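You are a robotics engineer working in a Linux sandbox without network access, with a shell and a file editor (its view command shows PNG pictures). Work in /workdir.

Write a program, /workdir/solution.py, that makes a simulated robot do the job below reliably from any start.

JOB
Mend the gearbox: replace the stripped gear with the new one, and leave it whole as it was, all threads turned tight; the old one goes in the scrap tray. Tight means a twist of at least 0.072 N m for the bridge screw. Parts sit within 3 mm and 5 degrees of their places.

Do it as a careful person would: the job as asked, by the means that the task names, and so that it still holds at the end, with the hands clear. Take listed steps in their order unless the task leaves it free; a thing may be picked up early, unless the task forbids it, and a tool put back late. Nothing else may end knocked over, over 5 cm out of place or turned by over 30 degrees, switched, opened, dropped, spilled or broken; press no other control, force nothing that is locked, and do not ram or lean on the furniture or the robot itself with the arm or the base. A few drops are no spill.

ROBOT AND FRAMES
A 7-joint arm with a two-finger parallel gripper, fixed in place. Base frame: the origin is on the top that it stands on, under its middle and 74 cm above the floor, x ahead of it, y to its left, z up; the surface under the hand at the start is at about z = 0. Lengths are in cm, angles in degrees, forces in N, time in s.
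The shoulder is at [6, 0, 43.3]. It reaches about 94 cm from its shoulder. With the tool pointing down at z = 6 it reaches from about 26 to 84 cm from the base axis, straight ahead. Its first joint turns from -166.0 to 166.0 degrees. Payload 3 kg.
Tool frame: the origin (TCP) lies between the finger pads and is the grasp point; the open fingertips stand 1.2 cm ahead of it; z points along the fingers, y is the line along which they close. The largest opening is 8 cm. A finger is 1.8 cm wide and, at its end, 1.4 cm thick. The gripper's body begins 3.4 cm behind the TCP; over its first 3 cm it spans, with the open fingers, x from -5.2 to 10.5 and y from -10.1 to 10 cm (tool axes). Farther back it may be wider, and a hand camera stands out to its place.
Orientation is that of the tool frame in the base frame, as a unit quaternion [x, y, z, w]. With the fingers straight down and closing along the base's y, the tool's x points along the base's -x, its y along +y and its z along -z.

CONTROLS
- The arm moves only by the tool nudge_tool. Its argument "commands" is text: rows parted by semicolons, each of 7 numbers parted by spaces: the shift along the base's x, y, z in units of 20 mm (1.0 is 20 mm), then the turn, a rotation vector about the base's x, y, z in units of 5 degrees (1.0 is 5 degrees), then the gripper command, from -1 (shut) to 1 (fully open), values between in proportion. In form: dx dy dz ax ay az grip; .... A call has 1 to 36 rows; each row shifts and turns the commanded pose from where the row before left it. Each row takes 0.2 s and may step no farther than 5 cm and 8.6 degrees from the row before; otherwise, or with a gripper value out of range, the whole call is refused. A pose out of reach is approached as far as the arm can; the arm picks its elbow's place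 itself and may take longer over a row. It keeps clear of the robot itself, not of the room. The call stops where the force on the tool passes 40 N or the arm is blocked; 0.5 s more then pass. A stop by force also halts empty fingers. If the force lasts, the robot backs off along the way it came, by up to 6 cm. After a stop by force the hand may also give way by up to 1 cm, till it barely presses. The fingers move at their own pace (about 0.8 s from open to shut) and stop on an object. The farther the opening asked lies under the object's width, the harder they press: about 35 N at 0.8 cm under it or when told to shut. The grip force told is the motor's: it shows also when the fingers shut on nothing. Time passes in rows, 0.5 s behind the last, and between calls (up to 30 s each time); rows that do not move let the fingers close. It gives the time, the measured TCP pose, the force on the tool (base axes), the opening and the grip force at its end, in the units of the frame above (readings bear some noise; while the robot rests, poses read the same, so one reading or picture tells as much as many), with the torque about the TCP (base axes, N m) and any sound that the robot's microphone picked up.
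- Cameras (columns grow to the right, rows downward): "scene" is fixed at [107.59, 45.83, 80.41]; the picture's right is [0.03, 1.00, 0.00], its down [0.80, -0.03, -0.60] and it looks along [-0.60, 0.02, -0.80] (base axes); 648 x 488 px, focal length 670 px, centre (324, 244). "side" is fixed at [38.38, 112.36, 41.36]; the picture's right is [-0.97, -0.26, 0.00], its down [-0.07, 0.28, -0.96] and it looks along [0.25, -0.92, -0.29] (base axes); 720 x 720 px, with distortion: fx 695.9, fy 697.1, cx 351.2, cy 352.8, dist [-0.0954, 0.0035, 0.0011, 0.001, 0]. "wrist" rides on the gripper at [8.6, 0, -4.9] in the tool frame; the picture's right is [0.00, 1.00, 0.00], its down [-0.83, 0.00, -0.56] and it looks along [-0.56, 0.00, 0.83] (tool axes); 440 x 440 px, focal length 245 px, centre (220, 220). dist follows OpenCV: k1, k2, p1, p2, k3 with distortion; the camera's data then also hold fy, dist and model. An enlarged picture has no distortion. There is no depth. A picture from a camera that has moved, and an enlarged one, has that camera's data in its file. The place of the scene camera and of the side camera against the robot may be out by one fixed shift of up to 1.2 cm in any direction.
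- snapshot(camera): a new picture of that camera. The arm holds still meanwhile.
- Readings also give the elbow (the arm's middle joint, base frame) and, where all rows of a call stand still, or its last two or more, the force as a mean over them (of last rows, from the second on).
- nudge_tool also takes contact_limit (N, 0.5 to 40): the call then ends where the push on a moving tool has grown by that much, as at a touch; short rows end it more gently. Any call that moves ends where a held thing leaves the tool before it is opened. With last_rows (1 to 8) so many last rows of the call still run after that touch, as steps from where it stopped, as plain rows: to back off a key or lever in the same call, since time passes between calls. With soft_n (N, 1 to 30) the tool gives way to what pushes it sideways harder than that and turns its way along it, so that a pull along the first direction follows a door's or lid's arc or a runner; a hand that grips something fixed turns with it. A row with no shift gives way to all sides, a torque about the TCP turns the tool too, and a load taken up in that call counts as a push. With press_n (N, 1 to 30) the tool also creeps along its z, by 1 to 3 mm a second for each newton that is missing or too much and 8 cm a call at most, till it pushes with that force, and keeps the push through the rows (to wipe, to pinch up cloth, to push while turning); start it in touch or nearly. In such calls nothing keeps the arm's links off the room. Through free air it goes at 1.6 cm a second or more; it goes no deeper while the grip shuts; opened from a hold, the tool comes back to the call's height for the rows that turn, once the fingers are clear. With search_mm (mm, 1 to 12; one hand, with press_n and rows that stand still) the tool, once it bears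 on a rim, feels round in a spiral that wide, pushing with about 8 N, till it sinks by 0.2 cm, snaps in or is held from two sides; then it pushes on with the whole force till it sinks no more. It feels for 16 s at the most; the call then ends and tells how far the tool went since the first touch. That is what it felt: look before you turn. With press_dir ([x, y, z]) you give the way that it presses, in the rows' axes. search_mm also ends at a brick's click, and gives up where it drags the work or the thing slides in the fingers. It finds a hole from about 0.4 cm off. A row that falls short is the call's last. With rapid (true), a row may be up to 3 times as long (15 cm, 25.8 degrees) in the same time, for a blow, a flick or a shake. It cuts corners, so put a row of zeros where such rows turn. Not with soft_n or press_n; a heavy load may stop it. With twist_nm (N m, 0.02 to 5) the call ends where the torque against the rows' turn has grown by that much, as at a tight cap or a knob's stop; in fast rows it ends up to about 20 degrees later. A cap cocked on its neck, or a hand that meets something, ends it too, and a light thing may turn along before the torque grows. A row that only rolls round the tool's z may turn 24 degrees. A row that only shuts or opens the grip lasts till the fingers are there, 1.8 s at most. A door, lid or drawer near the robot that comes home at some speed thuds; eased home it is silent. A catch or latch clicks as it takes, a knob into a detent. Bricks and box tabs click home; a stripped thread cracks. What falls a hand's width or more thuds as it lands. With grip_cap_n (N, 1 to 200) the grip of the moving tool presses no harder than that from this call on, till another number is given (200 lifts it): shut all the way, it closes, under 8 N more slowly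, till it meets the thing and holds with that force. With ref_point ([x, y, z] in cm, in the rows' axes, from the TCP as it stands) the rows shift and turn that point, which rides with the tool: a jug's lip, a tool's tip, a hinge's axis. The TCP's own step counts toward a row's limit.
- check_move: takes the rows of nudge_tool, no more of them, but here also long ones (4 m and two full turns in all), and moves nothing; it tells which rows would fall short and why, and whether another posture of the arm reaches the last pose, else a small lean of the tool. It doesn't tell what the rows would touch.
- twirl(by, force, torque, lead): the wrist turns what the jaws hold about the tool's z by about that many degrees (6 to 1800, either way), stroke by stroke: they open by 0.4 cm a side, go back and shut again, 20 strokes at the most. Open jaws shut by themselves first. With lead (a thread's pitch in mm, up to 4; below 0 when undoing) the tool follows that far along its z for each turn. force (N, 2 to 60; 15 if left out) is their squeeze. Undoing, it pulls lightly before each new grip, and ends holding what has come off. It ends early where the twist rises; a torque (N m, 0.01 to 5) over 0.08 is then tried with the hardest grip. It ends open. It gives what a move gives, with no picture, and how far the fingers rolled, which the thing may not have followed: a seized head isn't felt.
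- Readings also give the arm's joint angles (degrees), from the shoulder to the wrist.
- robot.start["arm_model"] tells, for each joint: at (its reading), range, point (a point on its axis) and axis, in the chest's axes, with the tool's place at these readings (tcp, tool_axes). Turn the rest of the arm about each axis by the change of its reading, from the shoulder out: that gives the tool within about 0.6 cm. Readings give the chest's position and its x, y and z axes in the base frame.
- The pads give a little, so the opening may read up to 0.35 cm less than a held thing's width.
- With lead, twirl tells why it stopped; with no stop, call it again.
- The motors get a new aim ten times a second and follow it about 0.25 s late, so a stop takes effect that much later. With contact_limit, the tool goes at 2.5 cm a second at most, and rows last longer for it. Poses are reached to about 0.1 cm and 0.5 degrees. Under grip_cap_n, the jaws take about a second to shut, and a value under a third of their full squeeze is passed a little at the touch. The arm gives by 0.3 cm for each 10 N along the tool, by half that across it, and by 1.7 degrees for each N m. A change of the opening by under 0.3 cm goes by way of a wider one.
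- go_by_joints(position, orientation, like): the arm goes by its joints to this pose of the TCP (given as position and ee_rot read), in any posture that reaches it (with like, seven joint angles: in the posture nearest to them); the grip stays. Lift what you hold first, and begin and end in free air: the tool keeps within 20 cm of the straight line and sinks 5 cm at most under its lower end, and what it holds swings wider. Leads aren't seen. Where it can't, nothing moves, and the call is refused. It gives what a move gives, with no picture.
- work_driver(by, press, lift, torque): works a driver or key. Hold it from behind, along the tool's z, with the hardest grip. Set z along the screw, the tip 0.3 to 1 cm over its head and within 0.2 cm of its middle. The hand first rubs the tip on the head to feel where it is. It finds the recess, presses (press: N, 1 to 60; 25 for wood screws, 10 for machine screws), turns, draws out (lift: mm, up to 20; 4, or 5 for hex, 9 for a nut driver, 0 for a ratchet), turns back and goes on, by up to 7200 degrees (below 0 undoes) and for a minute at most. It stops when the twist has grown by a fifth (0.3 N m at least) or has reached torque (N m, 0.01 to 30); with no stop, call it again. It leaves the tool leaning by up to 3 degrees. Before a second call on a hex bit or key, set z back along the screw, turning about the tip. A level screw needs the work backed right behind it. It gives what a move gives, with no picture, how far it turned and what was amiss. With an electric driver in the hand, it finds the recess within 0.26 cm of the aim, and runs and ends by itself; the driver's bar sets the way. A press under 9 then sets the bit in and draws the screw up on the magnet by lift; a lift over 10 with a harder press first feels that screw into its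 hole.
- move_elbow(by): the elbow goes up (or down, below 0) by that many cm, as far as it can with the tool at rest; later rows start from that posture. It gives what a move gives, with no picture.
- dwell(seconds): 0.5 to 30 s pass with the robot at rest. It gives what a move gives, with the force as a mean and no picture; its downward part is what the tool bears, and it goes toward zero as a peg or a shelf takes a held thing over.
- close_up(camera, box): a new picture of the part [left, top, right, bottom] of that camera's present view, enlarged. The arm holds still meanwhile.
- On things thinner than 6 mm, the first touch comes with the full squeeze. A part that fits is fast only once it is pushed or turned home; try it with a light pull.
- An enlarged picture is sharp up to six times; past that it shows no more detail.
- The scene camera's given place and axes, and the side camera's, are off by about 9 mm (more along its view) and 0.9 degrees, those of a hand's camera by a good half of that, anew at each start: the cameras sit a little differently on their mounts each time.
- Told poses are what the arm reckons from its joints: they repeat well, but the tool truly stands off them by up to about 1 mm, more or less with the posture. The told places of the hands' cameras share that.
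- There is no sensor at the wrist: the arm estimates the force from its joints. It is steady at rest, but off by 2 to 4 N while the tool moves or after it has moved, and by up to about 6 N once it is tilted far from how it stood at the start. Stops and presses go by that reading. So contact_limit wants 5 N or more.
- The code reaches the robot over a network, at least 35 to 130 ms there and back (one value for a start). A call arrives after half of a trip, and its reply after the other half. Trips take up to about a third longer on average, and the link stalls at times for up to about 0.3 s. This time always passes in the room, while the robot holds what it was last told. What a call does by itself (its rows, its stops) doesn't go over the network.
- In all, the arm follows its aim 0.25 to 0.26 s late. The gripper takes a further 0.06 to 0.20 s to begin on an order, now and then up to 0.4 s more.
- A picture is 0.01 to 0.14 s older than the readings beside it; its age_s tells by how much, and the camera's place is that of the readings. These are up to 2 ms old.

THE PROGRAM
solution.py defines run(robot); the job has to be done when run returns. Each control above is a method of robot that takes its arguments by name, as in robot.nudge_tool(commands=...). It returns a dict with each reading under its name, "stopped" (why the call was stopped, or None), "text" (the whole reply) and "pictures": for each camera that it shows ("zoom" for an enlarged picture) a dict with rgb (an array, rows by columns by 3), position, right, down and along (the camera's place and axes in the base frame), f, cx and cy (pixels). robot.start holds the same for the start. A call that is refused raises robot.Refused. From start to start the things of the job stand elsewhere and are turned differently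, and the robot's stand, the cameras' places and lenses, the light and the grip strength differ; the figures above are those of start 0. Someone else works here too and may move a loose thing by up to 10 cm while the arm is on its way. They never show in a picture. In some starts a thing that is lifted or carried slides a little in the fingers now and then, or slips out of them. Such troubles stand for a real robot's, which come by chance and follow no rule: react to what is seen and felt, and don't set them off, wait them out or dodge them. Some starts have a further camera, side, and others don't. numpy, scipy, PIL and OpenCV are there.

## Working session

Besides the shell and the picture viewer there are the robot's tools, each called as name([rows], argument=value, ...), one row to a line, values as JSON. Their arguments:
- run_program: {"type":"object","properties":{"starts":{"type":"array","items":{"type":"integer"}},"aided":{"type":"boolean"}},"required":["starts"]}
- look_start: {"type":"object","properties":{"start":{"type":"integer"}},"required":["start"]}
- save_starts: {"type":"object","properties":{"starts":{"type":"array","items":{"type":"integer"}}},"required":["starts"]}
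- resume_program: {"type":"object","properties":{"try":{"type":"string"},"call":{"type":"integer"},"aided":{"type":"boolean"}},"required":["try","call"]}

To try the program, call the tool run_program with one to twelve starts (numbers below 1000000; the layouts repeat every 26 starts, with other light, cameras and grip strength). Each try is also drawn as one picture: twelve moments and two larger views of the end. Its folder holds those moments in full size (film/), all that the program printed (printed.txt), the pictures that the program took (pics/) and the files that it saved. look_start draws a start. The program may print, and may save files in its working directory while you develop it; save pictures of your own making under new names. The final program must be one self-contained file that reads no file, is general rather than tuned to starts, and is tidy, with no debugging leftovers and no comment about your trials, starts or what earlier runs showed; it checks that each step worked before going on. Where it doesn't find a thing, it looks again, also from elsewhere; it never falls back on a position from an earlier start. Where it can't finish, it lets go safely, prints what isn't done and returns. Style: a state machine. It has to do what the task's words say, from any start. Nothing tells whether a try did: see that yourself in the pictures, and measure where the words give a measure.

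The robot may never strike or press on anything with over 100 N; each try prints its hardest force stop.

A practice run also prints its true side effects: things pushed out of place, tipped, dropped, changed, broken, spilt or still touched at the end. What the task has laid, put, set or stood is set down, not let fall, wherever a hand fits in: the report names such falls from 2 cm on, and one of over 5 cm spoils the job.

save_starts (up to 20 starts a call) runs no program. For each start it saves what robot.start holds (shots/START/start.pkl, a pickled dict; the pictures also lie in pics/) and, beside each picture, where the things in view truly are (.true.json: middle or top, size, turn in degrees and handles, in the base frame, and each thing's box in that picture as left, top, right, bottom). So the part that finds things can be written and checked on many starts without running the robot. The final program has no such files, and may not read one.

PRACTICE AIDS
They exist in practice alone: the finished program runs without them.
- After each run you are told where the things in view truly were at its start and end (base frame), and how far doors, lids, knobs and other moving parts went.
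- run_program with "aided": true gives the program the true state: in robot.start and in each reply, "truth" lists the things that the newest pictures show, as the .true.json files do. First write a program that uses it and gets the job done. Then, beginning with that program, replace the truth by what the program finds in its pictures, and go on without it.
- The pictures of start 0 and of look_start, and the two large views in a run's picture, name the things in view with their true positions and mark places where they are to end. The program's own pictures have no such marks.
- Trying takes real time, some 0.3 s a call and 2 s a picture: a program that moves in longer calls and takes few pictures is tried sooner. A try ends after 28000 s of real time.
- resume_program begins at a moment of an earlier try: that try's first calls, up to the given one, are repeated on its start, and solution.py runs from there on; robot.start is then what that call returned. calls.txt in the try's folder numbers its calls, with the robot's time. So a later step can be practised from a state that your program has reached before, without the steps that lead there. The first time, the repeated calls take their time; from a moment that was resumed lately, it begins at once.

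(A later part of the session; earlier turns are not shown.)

```bash
cd /workdir && ls src dev && cat build.sh && cat src/a_head.py src/b_arm.py
```

```text
dev:
base.py
base2.py
ed.py
lib.py
m1.png
m1.py
m2.png
mont.py
mounts.pkl
multi.py
o.png
r.sh
resume.py
screws.py
show.sh
spy.py
src_034
summ.py
t1.py
t10.py
t11.py
t12.py
t13.py
t2.py
t20.py
t21.py
t3.py
t4.py
t5.py
t6.py
t7.py
t8.py
t9.py
vis.py
x1.py
x2.py

src:
a_head.py
b_arm.py
c_vision.py
d_table.py
f_job.py
#!/bin/sh
cd /workdir; cat src/[a-z]_*.py > solution.py
[ "$1" = dev ] && cat dev/spy.py >> solution.py
python3 -m py_compile solution.py && wc -l solution.py
"""Replace the stripped gear of a gearbox with the new one and close the gearbox again.

Lengths are in cm, angles in degrees, forces in N.  The gearbox's own frame has its origin on
the table under the middle shaft and its x along the bridge, toward the brass gear.
"""
from collections import Counter

import cv2
import numpy as np
from scipy import ndimage
from scipy.optimize import least_squares
from scipy.spatial import ConvexHull
from scipy.spatial.transform import Rotation

UP = np.array([0.0, 0.0, 1.0])
SHOULDER = np.array([6.0, 0.0, 0.0])
FINGERTIP = 1.23        # how far the fingertips stand ahead of the TCP
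FINGER_WIDTH = 1.8


def unit(angle):
    """The level direction with this heading."""
    return np.array([np.cos(np.radians(angle)), np.sin(np.radians(angle)), 0.0])


def bearing(vector):
    return float(np.degrees(np.arctan2(vector[1], vector[0])))


def wrap(angle, period=360.0):
    return (angle + period / 2) % period - period / 2


def turn(vector):
    """The rotation matrix of a rotation vector in degrees."""
    return Rotation.from_rotvec(np.radians(vector)).as_matrix()


def at_height(point, z):
    return np.array([point[0], point[1], z], float)


def tool_axes(heading, lean=(0.0, 0.0, 0.0)):
    """The tool pointing down with its camera toward heading, its fingers leaning along lean."""
    x = unit(heading)
    return turn(np.cross(lean, UP)) @ np.column_stack([x, np.cross(-UP, x), -UP])


def attitude(axes):
    """The heading and the lean that give these tool axes."""
    fingers = axes[:, 2]
    lean = unit(bearing(fingers)) * np.degrees(np.arccos(min(1.0, -fingers[2])))
    return bearing((turn(np.cross(lean, UP)).T @ axes)[:, 0]), lean


def reach(point):
    return float(np.hypot(*(point - SHOULDER)[:2]))


def lean_to_reach(point):
    """How far the fingers have to lean outward to get at a point near the table."""
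    return float(np.clip(2.2 * (reach(point) - 75.0), 0.0, 30.0))


class Arm:
    """Turns goals into rows and keeps track of the commanded pose.

    Headings are not wrapped: the wrist's roll covers ROLL_RANGE, counted from the arm's bearing.
    """

    ROLL_RANGE = (70.0, 382.0)

    def __init__(self, robot):
        self.robot = robot
        self.aim, self.heading, self.lean = np.zeros(3), 0.0, np.zeros(3)
        self.width = robot.start["opening"]
        self.read(robot.start)
        self.adopt()

    def read(self, reply):
        self.reply = reply
        self.position = np.array(reply["position"], float)
        self.axes = Rotation.from_quat(reply["ee_rot"]).as_matrix()
        self.opening = reply["opening"]
        self.force = np.array(reply.get("mean force", reply["wrist_force"]), float)
        return reply

    def adopt(self, share=1.0):
        """Take the measured pose, or a share of its difference, as the commanded one."""
        heading, lean = attitude(self.axes)
        rough = bearing(self.position - SHOULDER) + 180.0 - self.reply["joint angles"][6]
        self.heading += share * (rough + wrap(heading - rough) - self.heading)
        self.aim = self.aim + share * (self.position - self.aim)
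        self.lean = self.lean + share * (lean - self.lean)

    @property
    def pose(self):
        return Pose(self.position, self.axes)

    def headings(self, point, heading, period=360.0):
        """The equivalents of a heading that the wrist reaches at point, most central first."""
        low, high = np.add(self.ROLL_RANGE, bearing(point - SHOULDER))
        first = low + (heading - low) % period
        return sorted(np.arange(first, high, period), key=lambda h: abs(h - (low + high) / 2))

    def row(self, shift=(0, 0, 0), spin=(0, 0, 0)):
        numbers = [*np.divide(shift, 2.0), *np.divide(spin, 5.0), np.clip(self.width / 4 - 1, -1, 1)]
        return " ".join(f"{number:.5f}" for number in numbers)

    def plan(self, point=None, heading=None, lean=None, width=None, step=3.0, spin=8.0, hold=0):
        """The rows that lead to a pose, which becomes the commanded one."""
        point = self.aim if point is None else np.array(point, float)
        heading = self.heading if heading is None else heading
        lean = self.lean if lean is None else np.array(lean, float)
        self.width = self.width if width is None else width
        angle = np.hypot(heading - self.heading, np.linalg.norm(lean - self.lean))
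        count = int(max(1, np.ceil(np.linalg.norm(point - self.aim) / step), np.ceil(angle / spin)))
        rows, axes = [], tool_axes(self.heading, self.lean)
        for part in np.arange(1, count + 1) / count:
            goal = tool_axes(self.heading + part * (heading - self.heading),
                             self.lean + part * (lean - self.lean))
            rows.append(self.row((point - self.aim) / count,
                                 Rotation.from_matrix(goal @ axes.T).as_rotvec(degrees=True)))
            axes = goal
        self.aim, self.heading, self.lean = point.copy(), heading, lean
        return rows + [self.row()] * hold

    def call(self, control, **arguments):
        """Run a control; False if it was refused or cut short."""
        try:
            reply = self.read(control(**arguments))
        except self.robot.Refused:
            return False
        return not reply["stopped"] and "out of reach" not in reply["text"]

    def send(self, rows, **options):
        for first in range(0, len(rows), 36):
            if not self.call(self.robot.nudge_tool, commands="; ".join(rows[first:first + 36]), **options):
                self.adopt()
                return False
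        return True

    def move(self, point=None, heading=None, lean=None, width=None, step=3.0, spin=8.0, hold=0,
             **options):
        return self.send(self.plan(point, heading, lean, width, step, spin, hold), **options)

    def settle(self):
        """In free air, take out what the last move has left beyond its usual scatter."""
        point, heading, lean = self.aim, self.heading, self.lean
        for _ in range(3):
            off_axes = Rotation.from_matrix(self.axes @ tool_axes(heading, lean).T).magnitude()
            if np.linalg.norm(self.position - point) < 0.1 and np.degrees(off_axes) < 0.6:
                break
            self.adopt(0.6)
            if not self.move(point, heading, lean):
                return False
        return True

    def swing(self, point, heading, lean):
        """Go to a pose high in free air by the joints, ending with the elbow upright."""
        outward = bearing(point - SHOULDER)
        upright = [outward, 0.0, 0.0, 140.0, 0.0, 10.0, outward + 180.0 - heading]
        arrived = self.call(self.robot.go_by_joints, position=point.tolist(), like=np.array(upright).tolist(),
                            orientation=Rotation.from_matrix(tool_axes(heading, lean)).as_quat().tolist())
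        self.adopt()
        return arrived
```

```bash
cd /workdir && cat src/c_vision.py
```

```text
# ---------------------------------------------------------------- the parts

BRIDGE_HALF = np.array([9.0, 1.2])     # half its length and width
BRIDGE_THICK = 0.6
BRIDGE_ENDS = np.array([[end * BRIDGE_HALF[0], 0.0, BRIDGE_THICK / 2] for end in (-1, 1)])
BRIDGE_SEAT = 7.4                      # height of the posts
SCREW_SPAN = 7.9                       # from the middle shaft to a screw
SHAFT_SPAN = 3.8                       # from the middle shaft to an outer one
SHAFT_TOP = 8.2
WHEEL_TEETH, WHEEL_RADIUS, WHEEL_THICK = 26, 2.8, 0.8
PINION_TEETH, PINION_RADIUS, PINION_TOP = 12, 1.4, 2.2
WHEEL_PITCH, PINION_PITCH = 360.0 / WHEEL_TEETH, 360.0 / PINION_TEETH
HOUSING_HALF, HOUSING_TOP = (10.0, 4.5), 4.1
MOTOR_RADIUS, MOTOR_END = 1.8, 10.0
LITTER_HEIGHT = 3.2                    # of the other things that lie on the table
LEAFLET_SLOPE = 2.7                    # it stands on the robot's side and leans back
TRAY_HEIGHT, TRAY_FLOOR = 2.8, 0.4
HEAD_HEIGHT = 0.4
SCREW_SHAPE = ((0.4, 0.4, 0.8), (0.2, -0.8, 0.4))      # radius and ends of the head and the shank
GEAR_SHAPE = ((2.8, 0.0), (2.8, 0.8), (0.75, 3.1))     # radius and height of its corners
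SLANT, COUNTER_SLANT = 45.0, -27.0     # of the fingers, before and after they stand a lying part up


class Pose:
    """A part's place (the middle of its underside; a screw's middle) and its axes."""

    def __init__(self, origin, axes):
        self.origin, self.axes = np.array(origin, float), np.array(axes, float)

    @classmethod
    def level(cls, origin, yaw):
        return cls(origin, turn(yaw * UP))

    @property
    def yaw(self):
        return bearing(self.axes[:, 0])

    @property
    def tilt(self):
        return float(np.degrees(np.arccos(np.clip(self.axes[2, 2], -1, 1))))

    @property
    def facing(self):
        """The heading that a lying part turns its underside to."""
        return bearing(-self.axes[:, 2])

    def __call__(self, points):
        """Points of the part's own frame in the outer frame."""
        return np.asarray(points, float) @ self.axes.T + self.origin

    def local(self, points):
        return (np.asarray(points, float) - self.origin) @ self.axes

    def __matmul__(self, other):
        return Pose(self(other.origin), self.axes @ other.axes)

    def inverse(self):
        return Pose(-self.origin @ self.axes, self.axes.T)

    def moved(self, shift=(0, 0, 0), spin=(0, 0, 0)):
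        """Shifted along and turned about its own axes."""
        return self @ Pose(shift, turn(spin))


class Part:
    """A loose part: how far above its place the fingertips take it, how wide it is there, half its
    length, its seat in the gearbox, the turn after which it looks the same, the ranges of its
    tints against the table's, and how it rests on the table."""

    def __init__(self, name, tip, width, radius, seat, symmetry, colour=None, rest=Pose.level((0, 0, 0), 0)):
        self.name, self.tip, self.width, self.radius = name, tip, width, radius
        self.seat, self.symmetry, self.colour, self.rest = np.array(seat, float), symmetry, colour, rest


BRIDGE = Part("bridge", 0.1, 2.35, BRIDGE_HALF[0], (0, 0, BRIDGE_SEAT), 180.0)
BRASS = Part("brass gear", 0.97, 2.16, WHEEL_RADIUS, (SHAFT_SPAN, 0, 5.3), WHEEL_PITCH,
             ((0.04, 0.3), (0.22, 0.9), (-1.2, 0.6)))
OLD = Part("stripped gear", 2.3, 1.5, WHEEL_RADIUS, (0, 0, 4.2), 180.0,
           ((-0.14, 0.3), (-0.3, -0.03), (-1.7, -0.55)))
NEW = Part("new gear", 2.3, 1.5, WHEEL_RADIUS, (0, 0, 4.2), 180.0,
           ((-0.12, -0.02), (-0.24, -0.08), (-0.45, 0.8)))
FALLEN = Part("fallen gear", -FINGERTIP, 5.45, WHEEL_RADIUS, (0, 0, 0), 360.0)      # taken by its rim
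SCREW = Part("screw", -0.27, 0.76, 0.8, (SCREW_SPAN, 0, 8.45), 360.0, rest=Pose(0.3 * UP, turn((0, -77, 0))))


# ---------------------------------------------------------------- pictures

class View:
    """A picture with its camera, whose told pose is corrected by mount (in its own axes) and by
    shift (in the base frame)."""

    def __init__(self, picture, mount=np.zeros(6), shift=np.zeros(3)):
        self.rgb = cv2.GaussianBlur(np.asarray(picture["rgb"], np.float32), (0, 0), 0.6)
        told = np.column_stack([picture["right"], picture["down"], picture["along"]])
        self.told = Pose(picture["position"] + shift, Rotation.from_matrix(told).as_matrix())
        self.focal = picture["f"]
        self.centre = np.array([picture["cx"], picture["cy"]]) - 0.5
        self.correct(mount)

    def correct(self, mount):
        self.camera = self.told.moved(mount[:3], mount[3:])

    def project(self, points):
        local = self.camera.local(points)
        return local[..., :2] / np.maximum(local[..., 2:], 1e-3) * self.focal + self.centre

    def on_plane(self, pixels, z):
        """Where the rays of these pixels meet the level plane at z."""
        flat = (np.asarray(pixels, float) - self.centre) / self.focal
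        rays = np.concatenate([flat, np.ones_like(flat[..., :1])], -1) @ self.camera.axes.T
        drop = np.minimum(rays[..., 2:], -1e-3)
        return self.camera.origin + rays * (z - self.camera.origin[2]) / drop

    def shows(self, pixels, margin=1.0):
        size = np.array(self.rgb.shape[1::-1]) - 1
        return np.all((pixels >= margin) & (pixels <= size - margin), axis=-1)

    def scale(self, point):
        """Pixels per cm at a point."""
        return self.focal / self.camera.local(point)[2]

    def blue(self):
        red, green, blue = np.moveaxis(self.rgb, -1, 0)
        return blue - (red + green) / 2

    def tints(self):
        """Redness, yellowness and brightness, as logarithms."""
        red, green, blue = np.moveaxis(np.log(self.rgb + 6.0), -1, 0)
        return (cv2.GaussianBlur(red - green, (0, 0), 0.8), cv2.GaussianBlur(green - blue, (0, 0), 0.8),
                np.log(self.rgb.mean(-1) + 6.0))


class Eye:
    """The wrist camera."""

    def __init__(self, robot, arm):
        self.robot, self.arm = robot, arm
        self.mount, self.shift = np.zeros(6), np.zeros(3)
        self.wide = View(robot.start["pictures"]["wrist"])
        self.place = arm.pose.inverse() @ self.wide.told

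    def look(self, middle=None, radius=None):
        """The whole view, or an enlarged one of a ball."""
        size = len(self.wide.rgb)
        corner, side = np.zeros(2), size
        if radius:
            self.wide.told = self.arm.pose @ self.place
            self.wide.correct(self.mount)
            side = min(size, 2.4 * radius * self.wide.scale(middle))
            corner = np.clip(self.wide.project(middle) - side / 2, 0, size - side)
        box = [int(value) for value in (*corner, *(corner + side))]
        return View(self.robot.close_up(camera="wrist", box=box)["pictures"]["zoom"],
                    self.mount, self.shift)


def sample(image, pixels):
    return ndimage.map_coordinates(image, [pixels[..., 1], pixels[..., 0]], order=1, mode="nearest")


def blobs(mask, least):
    """The pixels (column, row) of each connected patch of a mask."""
    count, labels, stats, _ = cv2.connectedComponentsWithStats(mask.astype(np.uint8))
    return [np.argwhere(labels == label)[:, ::-1] for label in range(1, count)
            if stats[label, cv2.CC_STAT_AREA] >= least]


# ---------------------------------------------------------------- the bridge

def spot_bars(view, z):
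    """The ends of the blue bars that could be the bridge, taken to lie at z; the best match first."""
    blue = view.blue()
    mask = (blue > 25) & (blue > 0.42 * view.rgb[..., 2])
    mask = cv2.morphologyEx(mask.astype(np.uint8), cv2.MORPH_CLOSE, np.ones((3, 3), np.uint8))
    found = []
    for pixels in blobs(mask, 120):
        points = view.on_plane(pixels, z + BRIDGE_THICK / 2)
        middle, (length, width), yaw = cv2.minAreaRect(points[:, :2].astype(np.float32))
        if length < width:
            length, width, yaw = width, length, yaw + 90
        middle = at_height(middle, points[0, 2])
        misfit = abs(length - 2 * BRIDGE_HALF[0] - 0.3) + 2 * abs(width - 2 * BRIDGE_HALF[1] - 0.4)
        if misfit < (3.0 if z else 8.0) and reach(middle) < 95:
            found.append((misfit, middle + np.outer((-0.5, 0.5), length * unit(yaw))))
    return [ends for _, ends in sorted(found, key=lambda item: item[0])]


def bridge_between(ends, roll=0.0):
    """The bridge's pose with the middles of its end faces at these points."""
    along = ends[1] - ends[0]
    pitch = np.degrees(np.arcsin(along[2] / np.linalg.norm(along)))
    centre = Pose.level(ends.mean(0), bearing(along)).moved(spin=(0, -pitch, 0)).moved(spin=(roll, 0, 0))
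    return centre.moved(-BRIDGE_THICK / 2 * UP)


def bridge_outline(view, pose, reach):
    """Pair points of the bridge's outline with the blue edges within reach (cm) of them.

    Gives the points (bridge frame), the edges' pixels, their normals, and which share of the
    outline in view was found.
    """
    corners = np.array([[x * BRIDGE_HALF[0], y * BRIDGE_HALF[1], z]
                        for x in (-1, 1) for y in (-1, 1) for z in (0.0, BRIDGE_THICK)])
    flat = view.project(pose(corners))
    hull = ConvexHull(flat).vertices
    points, normals = [], []
    for first, second in zip(hull, np.roll(hull, -1)):
        length = np.linalg.norm(corners[second] - corners[first])
        if length > 1.0:
            parts = np.linspace(0.25 / length, 1 - 0.25 / length, 40 if length > 5 else 14)[:, None]
            along = (flat[second] - flat[first]) / np.linalg.norm(flat[second] - flat[first])
            points.append(corners[first] + parts * (corners[second] - corners[first]))
            normals.append(np.tile([along[1], -along[0]], (len(parts), 1)))
    points, normals = np.concatenate(points), np.concatenate(normals)
    pixels = view.project(pose(points))
    span = max(3.0, reach * view.scale(pose.origin))
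    offsets = np.arange(-span - 3, span + 3.01, 0.5)
    profiles = sample(view.blue(), pixels[:, None] + offsets[:, None] * normals[:, None])
    drops = profiles[:, :-4] - profiles[:, 4:]
    inner, outer = profiles[:, :-12], profiles[:, 12:]
    real = (inner > 25) & (outer < 0.35 * inner)
    best = np.argmax(np.where(real, drops[:, 4:-4], -1), axis=1)
    rows = np.arange(len(points))
    near = best[:, None] + 4 + np.arange(-4, 5)
    weights = np.maximum(drops[rows[:, None], near], 1e-3) ** 2
    edges = pixels + normals * ((weights * offsets[near + 2]).sum(1) / weights.sum(1))[:, None]
    good = real[rows, best] & view.shows(edges, 3.0)
    in_view = max(view.shows(pixels, 3.0).mean(), 0.7)
    return points[good], edges[good], normals[good], good.mean() / in_view


def fit_bridge(views, posed, spreads, reaches=(1.0, 0.4, 0.15, 0.15)):
    """Fit numbers, each within about its spread of zero, so that the bridge posed(numbers)
    matches its outline in all views.  Gives them and the share of the outline that agrees."""
    numbers = np.zeros(len(spreads))
    for reach in reaches:
        pose = posed(numbers)
        pairs = [bridge_outline(view, pose, reach) for view in views]

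        def gaps(trial):
            pose = posed(trial)
            return np.concatenate([((view.project(pose(points)) - edges) * normals).sum(1)
                                   for view, (points, edges, normals, _) in zip(views, pairs)])

        numbers = least_squares(lambda trial: np.append(gaps(trial), trial / spreads), numbers,
                                loss="soft_l1" if reach > 0.3 else "cauchy", x_scale=spreads).x
    final = gaps(numbers)
    agree = np.mean([pair[3] for pair in pairs]) * (np.abs(final) < 1.5).mean() if len(final) else 0.0
    return numbers, agree


def locate_bridge(views, roughs, spreads=(2.0, 2.0, 0.001, 0.001, 0.001, 10.0), least=0.6):
    """The bridge's pose within about these shifts and turns of one of some rough ones, or None."""
    best = None
    for rough in roughs:
        numbers, agree = fit_bridge(views, lambda trial: rough.moved(trial[:3], trial[3:]), np.array(spreads))
        if agree > least:
            best, least = rough.moved(numbers[:3], numbers[3:]), agree
    return best


def locate_fallen_bridge(views, ends):
    """The bridge's pose, lying or standing on its edge at any height and slope, from two views of
    which the first shows it between ends; or None."""
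    rays = [[views[0].on_plane(pixel, z) for z in np.arange(0.3, 9.0, 0.3)] for pixel in views[0].project(ends)]
    pairs = np.array([(first, second) for first in rays[0] for second in rays[1]])
    lines = pairs[:, :1] + np.linspace(0.03, 0.97, 20)[:, None] * np.diff(pairs, axis=1)
    depth = ndimage.distance_transform_edt(views[1].blue() > 25) / views[1].scale(ends.mean(0))
    misfit = np.abs(np.linalg.norm(pairs[:, 1] - pairs[:, 0], axis=1) - 2 * BRIDGE_HALF[0] - 0.3)
    best = pairs[np.argmax(sample(depth, views[1].project(lines)).mean(1) - 0.1 * misfit)]
    pose = locate_bridge(views, [bridge_between(best, roll) for roll in (0.0, 45.0, 90.0, -45.0)],
                         (1.0, 1.0, 1.0, 20.0, 5.0, 5.0))
    return pose and bridge_between(pose(BRIDGE_ENDS), 90.0 * (abs(pose.axes[2, 1]) > 0.85))


def calibrate(views, rough):
    """The camera's mount and the bridge's pose from views all round it, or None."""
    def posed(numbers):
        for view in views:
            view.correct(numbers[3:])
        return rough.moved([*numbers[:2], 0.0], numbers[2] * UP)

    numbers, agree = fit_bridge(views, posed, np.array([2.0, 2.0, 10.0] + [1.0] * 6),
                                reaches=(1.8, 1.0, 0.4, 0.15, 0.15))
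    return (numbers[3:], posed(numbers)) if agree > 0.7 else None
```

```bash
cd /workdir && cat src/d_table.py
```

```text
# ---------------------------------------------------------------- the table and the gears

def disc(radius, cell):
    steps = np.arange(-round(radius / cell), round(radius / cell) + 1) * cell
    return steps[:, None] + 1j * steps[None]


def level_points(flat):
    return np.stack([flat.real, flat.imag, 0 * flat.real], -1)


def without_specks(mask, least):
    labels, _ = ndimage.label(mask, np.ones((3, 3)))
    return mask & (np.bincount(labels.ravel())[labels] >= least)


def box_points(xs, ys, z):
    """Points about 1 cm apart over a level rectangle."""
    across = [np.linspace(low, high, int(np.ceil(high - low)) + 1) for low, high in (xs, ys)]
    return np.array([[x, y, z] for x in across[0] for y in across[1]])


HAND = np.concatenate([box_points((-2.6, 2.6), (-10.2, 10.2), -3.4),      # its underside and its back
                       box_points((-5.4, -2.6), (-3.0, 3.0), -5.0),
                       box_points((2.6, 11.0), (-2.0, 2.0), -5.0),
                       [[-5.5, y, z] for y in (-3, 0, 3) for z in range(-21, -6, 2)]])


def finger_ends(width):
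    """Points over the ends of the fingers when they are opened so wide."""
    end = box_points((-1.1, 1.1), (width / 2, width / 2 + 1.8), FINGERTIP)
    return np.concatenate([end, end * (1, -1, 1)])


def grip_pose(part, place, heading, slant=0.0):
    """The tool's pose for a part standing at place, the fingers leaning toward the camera by slant."""
    axes = tool_axes(heading, slant * unit(heading))
    tips = place + (part.tip + FINGER_WIDTH / 2 * np.sin(np.radians(slant))) * UP
    return Pose(tips - FINGERTIP * axes[:, 2], axes)


class TableMap:
    """The table round the gearbox as a view from above shows it, in cells along the gearbox's axes."""

    CELL = 0.25
    X, Y = np.meshgrid(np.arange(-44.0, 44.0, CELL), np.arange(-34.0, 34.0, CELL), indexing="ij")

    def __init__(self, view, gearbox):
        self.view, self.gearbox = view, gearbox
        self.points = gearbox(np.stack([self.X, self.Y, 0 * self.X], -1))
        self.seen = view.shows(view.project(self.points))
        self.table = np.zeros(3)
        cells = self.colours(0.0)[:, self.seen & self.within(26.0, 19.0)]
        self.table = np.median(cells[:, np.abs(cells[1] - np.median(cells[1])) < 0.08], axis=1)
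        taken = self.taken()
        self.room = self.distance(taken)
        self.inland = self.distance(self.distance(~taken) > 7.5) - 7.5
        self.open = ((self.inland > 1.0) & ~self.within(*HOUSING_HALF)).astype(float)
        motor = (np.abs(self.X + SHAFT_SPAN) < MOTOR_RADIUS) & (self.Y > 0.0) & (self.Y < MOTOR_END)
        self.solid = np.max([HOUSING_TOP * (self.within(*HOUSING_HALF) | motor),
                             (BRASS.seat[2] + WHEEL_THICK) * self.within(6.5, WHEEL_RADIUS),
                             SHAFT_TOP * self.within(*BRIDGE_HALF)], axis=0)
        self.heights = np.max([ndimage.grey_dilation(self.solid, 9), LITTER_HEIGHT * (self.room < 1.0),
                               -LEAFLET_SLOPE * self.inland * (self.Y > np.abs(self.X) / 2)], axis=0)

    def within(self, half_length, half_width):
        return (np.abs(self.X) <= half_length) & (np.abs(self.Y) <= half_width)

    def distance(self, mask):
        return ndimage.distance_transform_edt(~mask) * self.CELL

    def at(self, layer, points):
        """A layer's values under points of the base frame."""
        local = self.gearbox.local(points)
        return sample(layer, (local[..., 1::-1] - [self.Y[0, 0], self.X[0, 0]]) / self.CELL)

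    def colours(self, z):
        """Redness, yellowness and brightness, against the table's, of what lies at height z."""
        pixels = self.view.project(self.points + z * UP)
        return np.array([sample(image, pixels) - table
                         for image, table in zip(self.view.tints(), self.table)])

    def taken(self):
        """The cells that are not seen to be bare table."""
        red, yellow, bright = self.colours(0.0)
        lines = np.abs(bright - cv2.medianBlur(bright.astype(np.float32), 5)) > 0.1
        odd = (np.abs(red) > 0.06) | (np.abs(yellow) > 0.085) | (np.abs(bright + 0.15) > 0.5) | lines
        return ~without_specks(~without_specks(odd, 6) & self.seen, 800)

    def crowding(self, points):
        """How badly the hand's points come near the things on the table or reach beyond it."""
        low = np.maximum(self.at(self.heights, points) + 0.7 - points[..., 2], 0.0)
        beyond = np.clip(1.5 - self.at(self.inland, points), 0.0, 3.0)
        return low.sum(-1) + 0.1 * beyond.sum(-1)

    def overlap(self, points):
        """How deep points reach into the gearbox."""
        return np.maximum(self.at(self.solid, points) - np.maximum(points[..., 2], 0.0), 0.0).sum(-1)

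    def parking(self, part, start, slant=0.0):
        """The best free place near the gearbox to set a part down, with room for fingers at this
        slant, and the tool's heading there, which is start to begin with; or None."""
        if part is BRIDGE:
            outline = box_points((-BRIDGE_HALF[0], BRIDGE_HALF[0]), (-BRIDGE_HALF[1], BRIDGE_HALF[1]), 0)
        else:
            outline = np.array([part.radius * unit(angle) for angle in range(0, 360, 20)])
        span = max(3.5, part.width / 2 + 2.0)
        outline = np.concatenate([outline, box_points((-1, 1), (-span, span), 0)])
        last, farthest = 190.0 if slant > 0 else 350.0, 64.0 if slant else 73.0
        places = self.points[(self.room > 3.5) & (self.inland > 5.0)][::23]
        places = places[[40.0 < reach(place) < farthest for place in places]]
        reaches = np.array([reach(place) for place in places])
        headings = bearing(self.gearbox.origin - SHOULDER) + np.arange(105.0, last, 10.0)
        best = (np.inf, None)
        for heading in headings if len(places) else []:
            hand = grip_pose(part, (2.3 * UP if part is FALLEN else part.rest.origin), heading, slant)(HAND)
            room = self.at(self.room, places[:, None] + outline @ turn(heading * UP).T).min(1)
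            way = np.maximum(np.linalg.norm(places - self.gearbox.origin, axis=1), 0.4 * abs(heading - start))
            cost = (2 * np.maximum(2.2 - room, 0.0) + self.crowding(places[:, None] + hand)
                    + 0.3 * np.maximum(9.0 - self.at(self.inland, places), 0.0)
                    + 0.1 * np.maximum(reaches - 66.0, 0.0) + 0.1 * way + np.where(room > 0.8, 0.0, np.inf))
            if cost.min() < best[0]:
                best = (cost.min(), (places[np.argmin(cost)], heading))
        return best[1]

    def block(self, place):
        """Note that something lies at a place that looked free."""
        self.room = np.minimum(self.room, np.linalg.norm(self.points - at_height(place, 0.0), axis=-1) - 4.0)

    def peaks(self, score, least, apart):
        """The places of a layer's highest peaks, the highest first."""
        found = []
        while score.max() > least and len(found) < 4:
            found.append(self.points[np.unravel_index(np.argmax(score), score.shape)])
            score = score * (np.linalg.norm(self.points - found[-1], axis=-1) > apart)
        return found

    def spot_bridges(self):
        """The ends of the blue bars on the table or on the gearbox."""
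        return [ends for ends in spot_bars(self.view, 0.0) if self.at(self.inland, ends).mean() > 2.0]

    def spot_screws(self):
        """Where small grey things lie on the table, the clearest first."""
        grey = -self.colours(SCREW.rest.origin[2])[1].astype(np.float32)
        radius = np.abs(disc(1.5, self.CELL))
        around = ndimage.percentile_filter(grey, 80, footprint=(radius > 1.1) & (radius < 1.5))
        score = cv2.GaussianBlur(grey, (0, 0), 1.0) - around
        return self.peaks(score * self.open * ~self.within(HOUSING_HALF[0] + 3.0, 1.2), 0.03, 1.5)

    def spot_gears(self, gear):
        """Where round patches of this gear's colour lie on the table, the best match first."""
        colours = self.colours(WHEEL_THICK)
        low, high = np.array(gear.colour).T[..., None, None]
        mask = (np.all((colours > low) & (colours < high), axis=0) & self.seen).astype(np.float32)
        radius = np.abs(disc(4.5, self.CELL))
        face, ring = radius < 2.3, (radius > 3.3) & (radius < 4.5)
        score = cv2.filter2D(mask, -1, face / face.sum() - ring / ring.sum()) * self.open
        return self.peaks(score, 0.45, 5.0)


def spot_tray(view, near):
    """The middle of the orange tray's floor, or None if too little of the tray shows."""
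    cell = 0.25
    points = at_height(near, TRAY_HEIGHT / 2) + level_points(disc(45.0, cell))
    pixels = view.project(points)
    red, yellow, _ = view.tints()
    orange = (sample(red, pixels) > 0.42) & (sample(yellow, pixels) > 0.3) & view.shows(pixels)
    outline = np.zeros(orange.shape, np.uint8)
    for cells in sorted(blobs(ndimage.binary_opening(orange), 400), key=len)[-1:]:
        cv2.fillConvexPoly(outline, cv2.convexHull(cells.astype(np.int32)), 1)
    room = ndimage.distance_transform_edt(outline) * cell
    if not 4.0 < room.max() < 8.0:
        return None
    return at_height(points[room > room.max() - 0.5].mean(0), TRAY_FLOOR)


def find_teeth(view, image, plane, count, radius, reach):
    """Look for a ring of teeth with these tips, bright in image, within reach of a plane's origin.

    Gives how clearly (0 to 1) the teeth stand out, and the ring's pose with its x through a tooth.
    """
    cell = 0.04
    kernel, flat = disc(radius, cell), disc(radius + reach, cell)
    ring = (np.abs(kernel) > radius - 0.38) & (np.abs(kernel) < radius - 0.08)
    patch = sample(image, view.project(plane(level_points(flat)))).astype(float)

    def mean(values, weights):
        edge = len(kernel) // 2
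        return cv2.filter2D(values, -1, weights * ring / ring.sum())[edge:-edge, edge:-edge]

    wave = np.exp(1j * count * np.angle(kernel))
    match = mean(patch, wave.real) + 1j * mean(patch, wave.imag)
    best = np.unravel_index(np.argmax(np.abs(match)), match.shape)
    peak = np.maximum(np.abs(match) - 0.9 * np.abs(match[best]), 0.0)
    offset = (np.array(ndimage.center_of_mass(peak)) - len(match) // 2) * cell
    spread = np.sqrt(2 * max(mean(patch ** 2, 1.0)[best] - mean(patch, 1.0)[best] ** 2, 1e-2))
    return (2 * np.abs(match[best]) / spread,
            plane.moved(at_height(offset, 0.0), np.degrees(np.angle(match[best])) / count * UP))


class Wheel:
    """The upper face of a wheel near a rough place, as a view shows it: its pose and the clearness
    of its teeth for each way in which it may lean.  The first way is to lie flat."""

    LEANS = [Pose.level((0, 0, WHEEL_THICK + 0.04 * tilt), heading).moved(spin=(0, tilt, 0))
             for tilt in range(0, 49, 12) for heading in np.arange(0.0, 360.0, 360.0 / max(1, 0.75 * tilt))]

    def __init__(self, view, rough):
        self.view, self.rough, tints = view, rough, view.tints()
        face = view.project([rough + WHEEL_THICK * UP + radius * unit(angle)
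                             for radius in (1.7, 2.0) for angle in range(0, 360, 10)])
        unlike = np.linalg.norm([(tint - np.median(sample(tint, face))) / spread
                                 for tint, spread in zip(tints, (0.3, 0.3, 1.0))], axis=0)
        self.clear, self.faces = zip(*[find_teeth(view, -np.tanh(unlike), Pose.level(rough, 0.0) @ lean,
                                                  WHEEL_TEETH, WHEEL_RADIUS, 2.0) for lean in self.LEANS])

    def middle(self, way, z):
        """Where the face's middle is if it lies at height z."""
        return self.view.on_plane(self.view.project(self.faces[way].origin), z)


def locate_gear(far, near, gear):
    """A gear's pose from two sightings of its wheel, or None.  If it lies flat, its x runs through
    a gap of the wheel and, for the new gear, through a tooth of the pinion too."""
    def gap(way, z):
        return np.linalg.norm(far.middle(way, z) - near.middle(way, z))

    clear = np.add(far.clear, near.clear)
    if clear[0] > 0.87 * clear.max() and near.clear[0] > 0.4 and gap(0, WHEEL_THICK) < 0.45:
        face = near.faces[0]
        gaps = face.yaw + WHEEL_PITCH * (np.arange(WHEEL_TEETH // 2) + 0.5)
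        if gear is NEW:
            _, face = find_teeth(near.view, near.view.tints()[2], face.moved((PINION_TOP - WHEEL_THICK) * UP),
                                 PINION_TEETH, PINION_RADIUS, 0.08)
        return Pose.level(at_height(near.faces[0].origin, 0.0),
                          gaps[np.argmin(np.abs(wrap(gaps - face.yaw, PINION_PITCH)))])
    way = np.argmax(clear)
    z = min(np.arange(WHEEL_THICK, 5.0, 0.1), key=lambda z: gap(way, z))
    if clear[way] < 0.4 or gap(way, z) > 0.9:
        return None
    face = Pose(near.middle(way, z), near.faces[way].axes)
    return face.moved(spin=(180, 0, 0)) if face.tilt > 20.0 else face.moved(-WHEEL_THICK * UP)


def locate_screw(view, rough):
    """The pose of a screw that lies, or stands on its head, near a rough place; or None."""
    cell, level = 0.04, SCREW.rest.origin[2]
    flat = disc(2.8, cell)
    points = at_height(rough, level) + level_points(flat)
    yellow = sample(view.tints()[1], view.project(points))
    grey = np.clip((np.median(yellow) - yellow) / 0.15, 0.0, 1.0).astype(np.float32)
    circle = np.array([unit(angle) for angle in range(0, 360, 15)])
    poses = [Pose.level(at_height(rough, 0.0), yaw) @ SCREW.rest for yaw in range(0, 360, 4)]
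    best, least = None, 0.4
    for pose in poses + [Pose(at_height(rough, SCREW.radius), turn((180, 0, 0)))]:
        shape = np.zeros((81, 81), np.uint8)
        for radius, *ends in SCREW_SHAPE:
            rims = view.project(pose(np.concatenate([radius * circle + z * UP for z in ends])))
            cells = (view.on_plane(rims, level) - rough)[:, 1::-1] / cell + len(shape) // 2
            cv2.fillConvexPoly(shape, cv2.convexHull(np.round(cells).astype(np.int32)), 1)
        border = cv2.dilate(shape, np.ones((11, 11), np.uint8)) - shape
        score = cv2.filter2D(grey, -1, shape / shape.sum() - border / border.sum()) * (np.abs(flat) < 1.5)
        if score.max() > least:
            offset = flat.flat[np.argmax(score)]
            best, least = Pose(pose.origin + [offset.real, offset.imag, 0.0], pose.axes), score.max()
    return best
```

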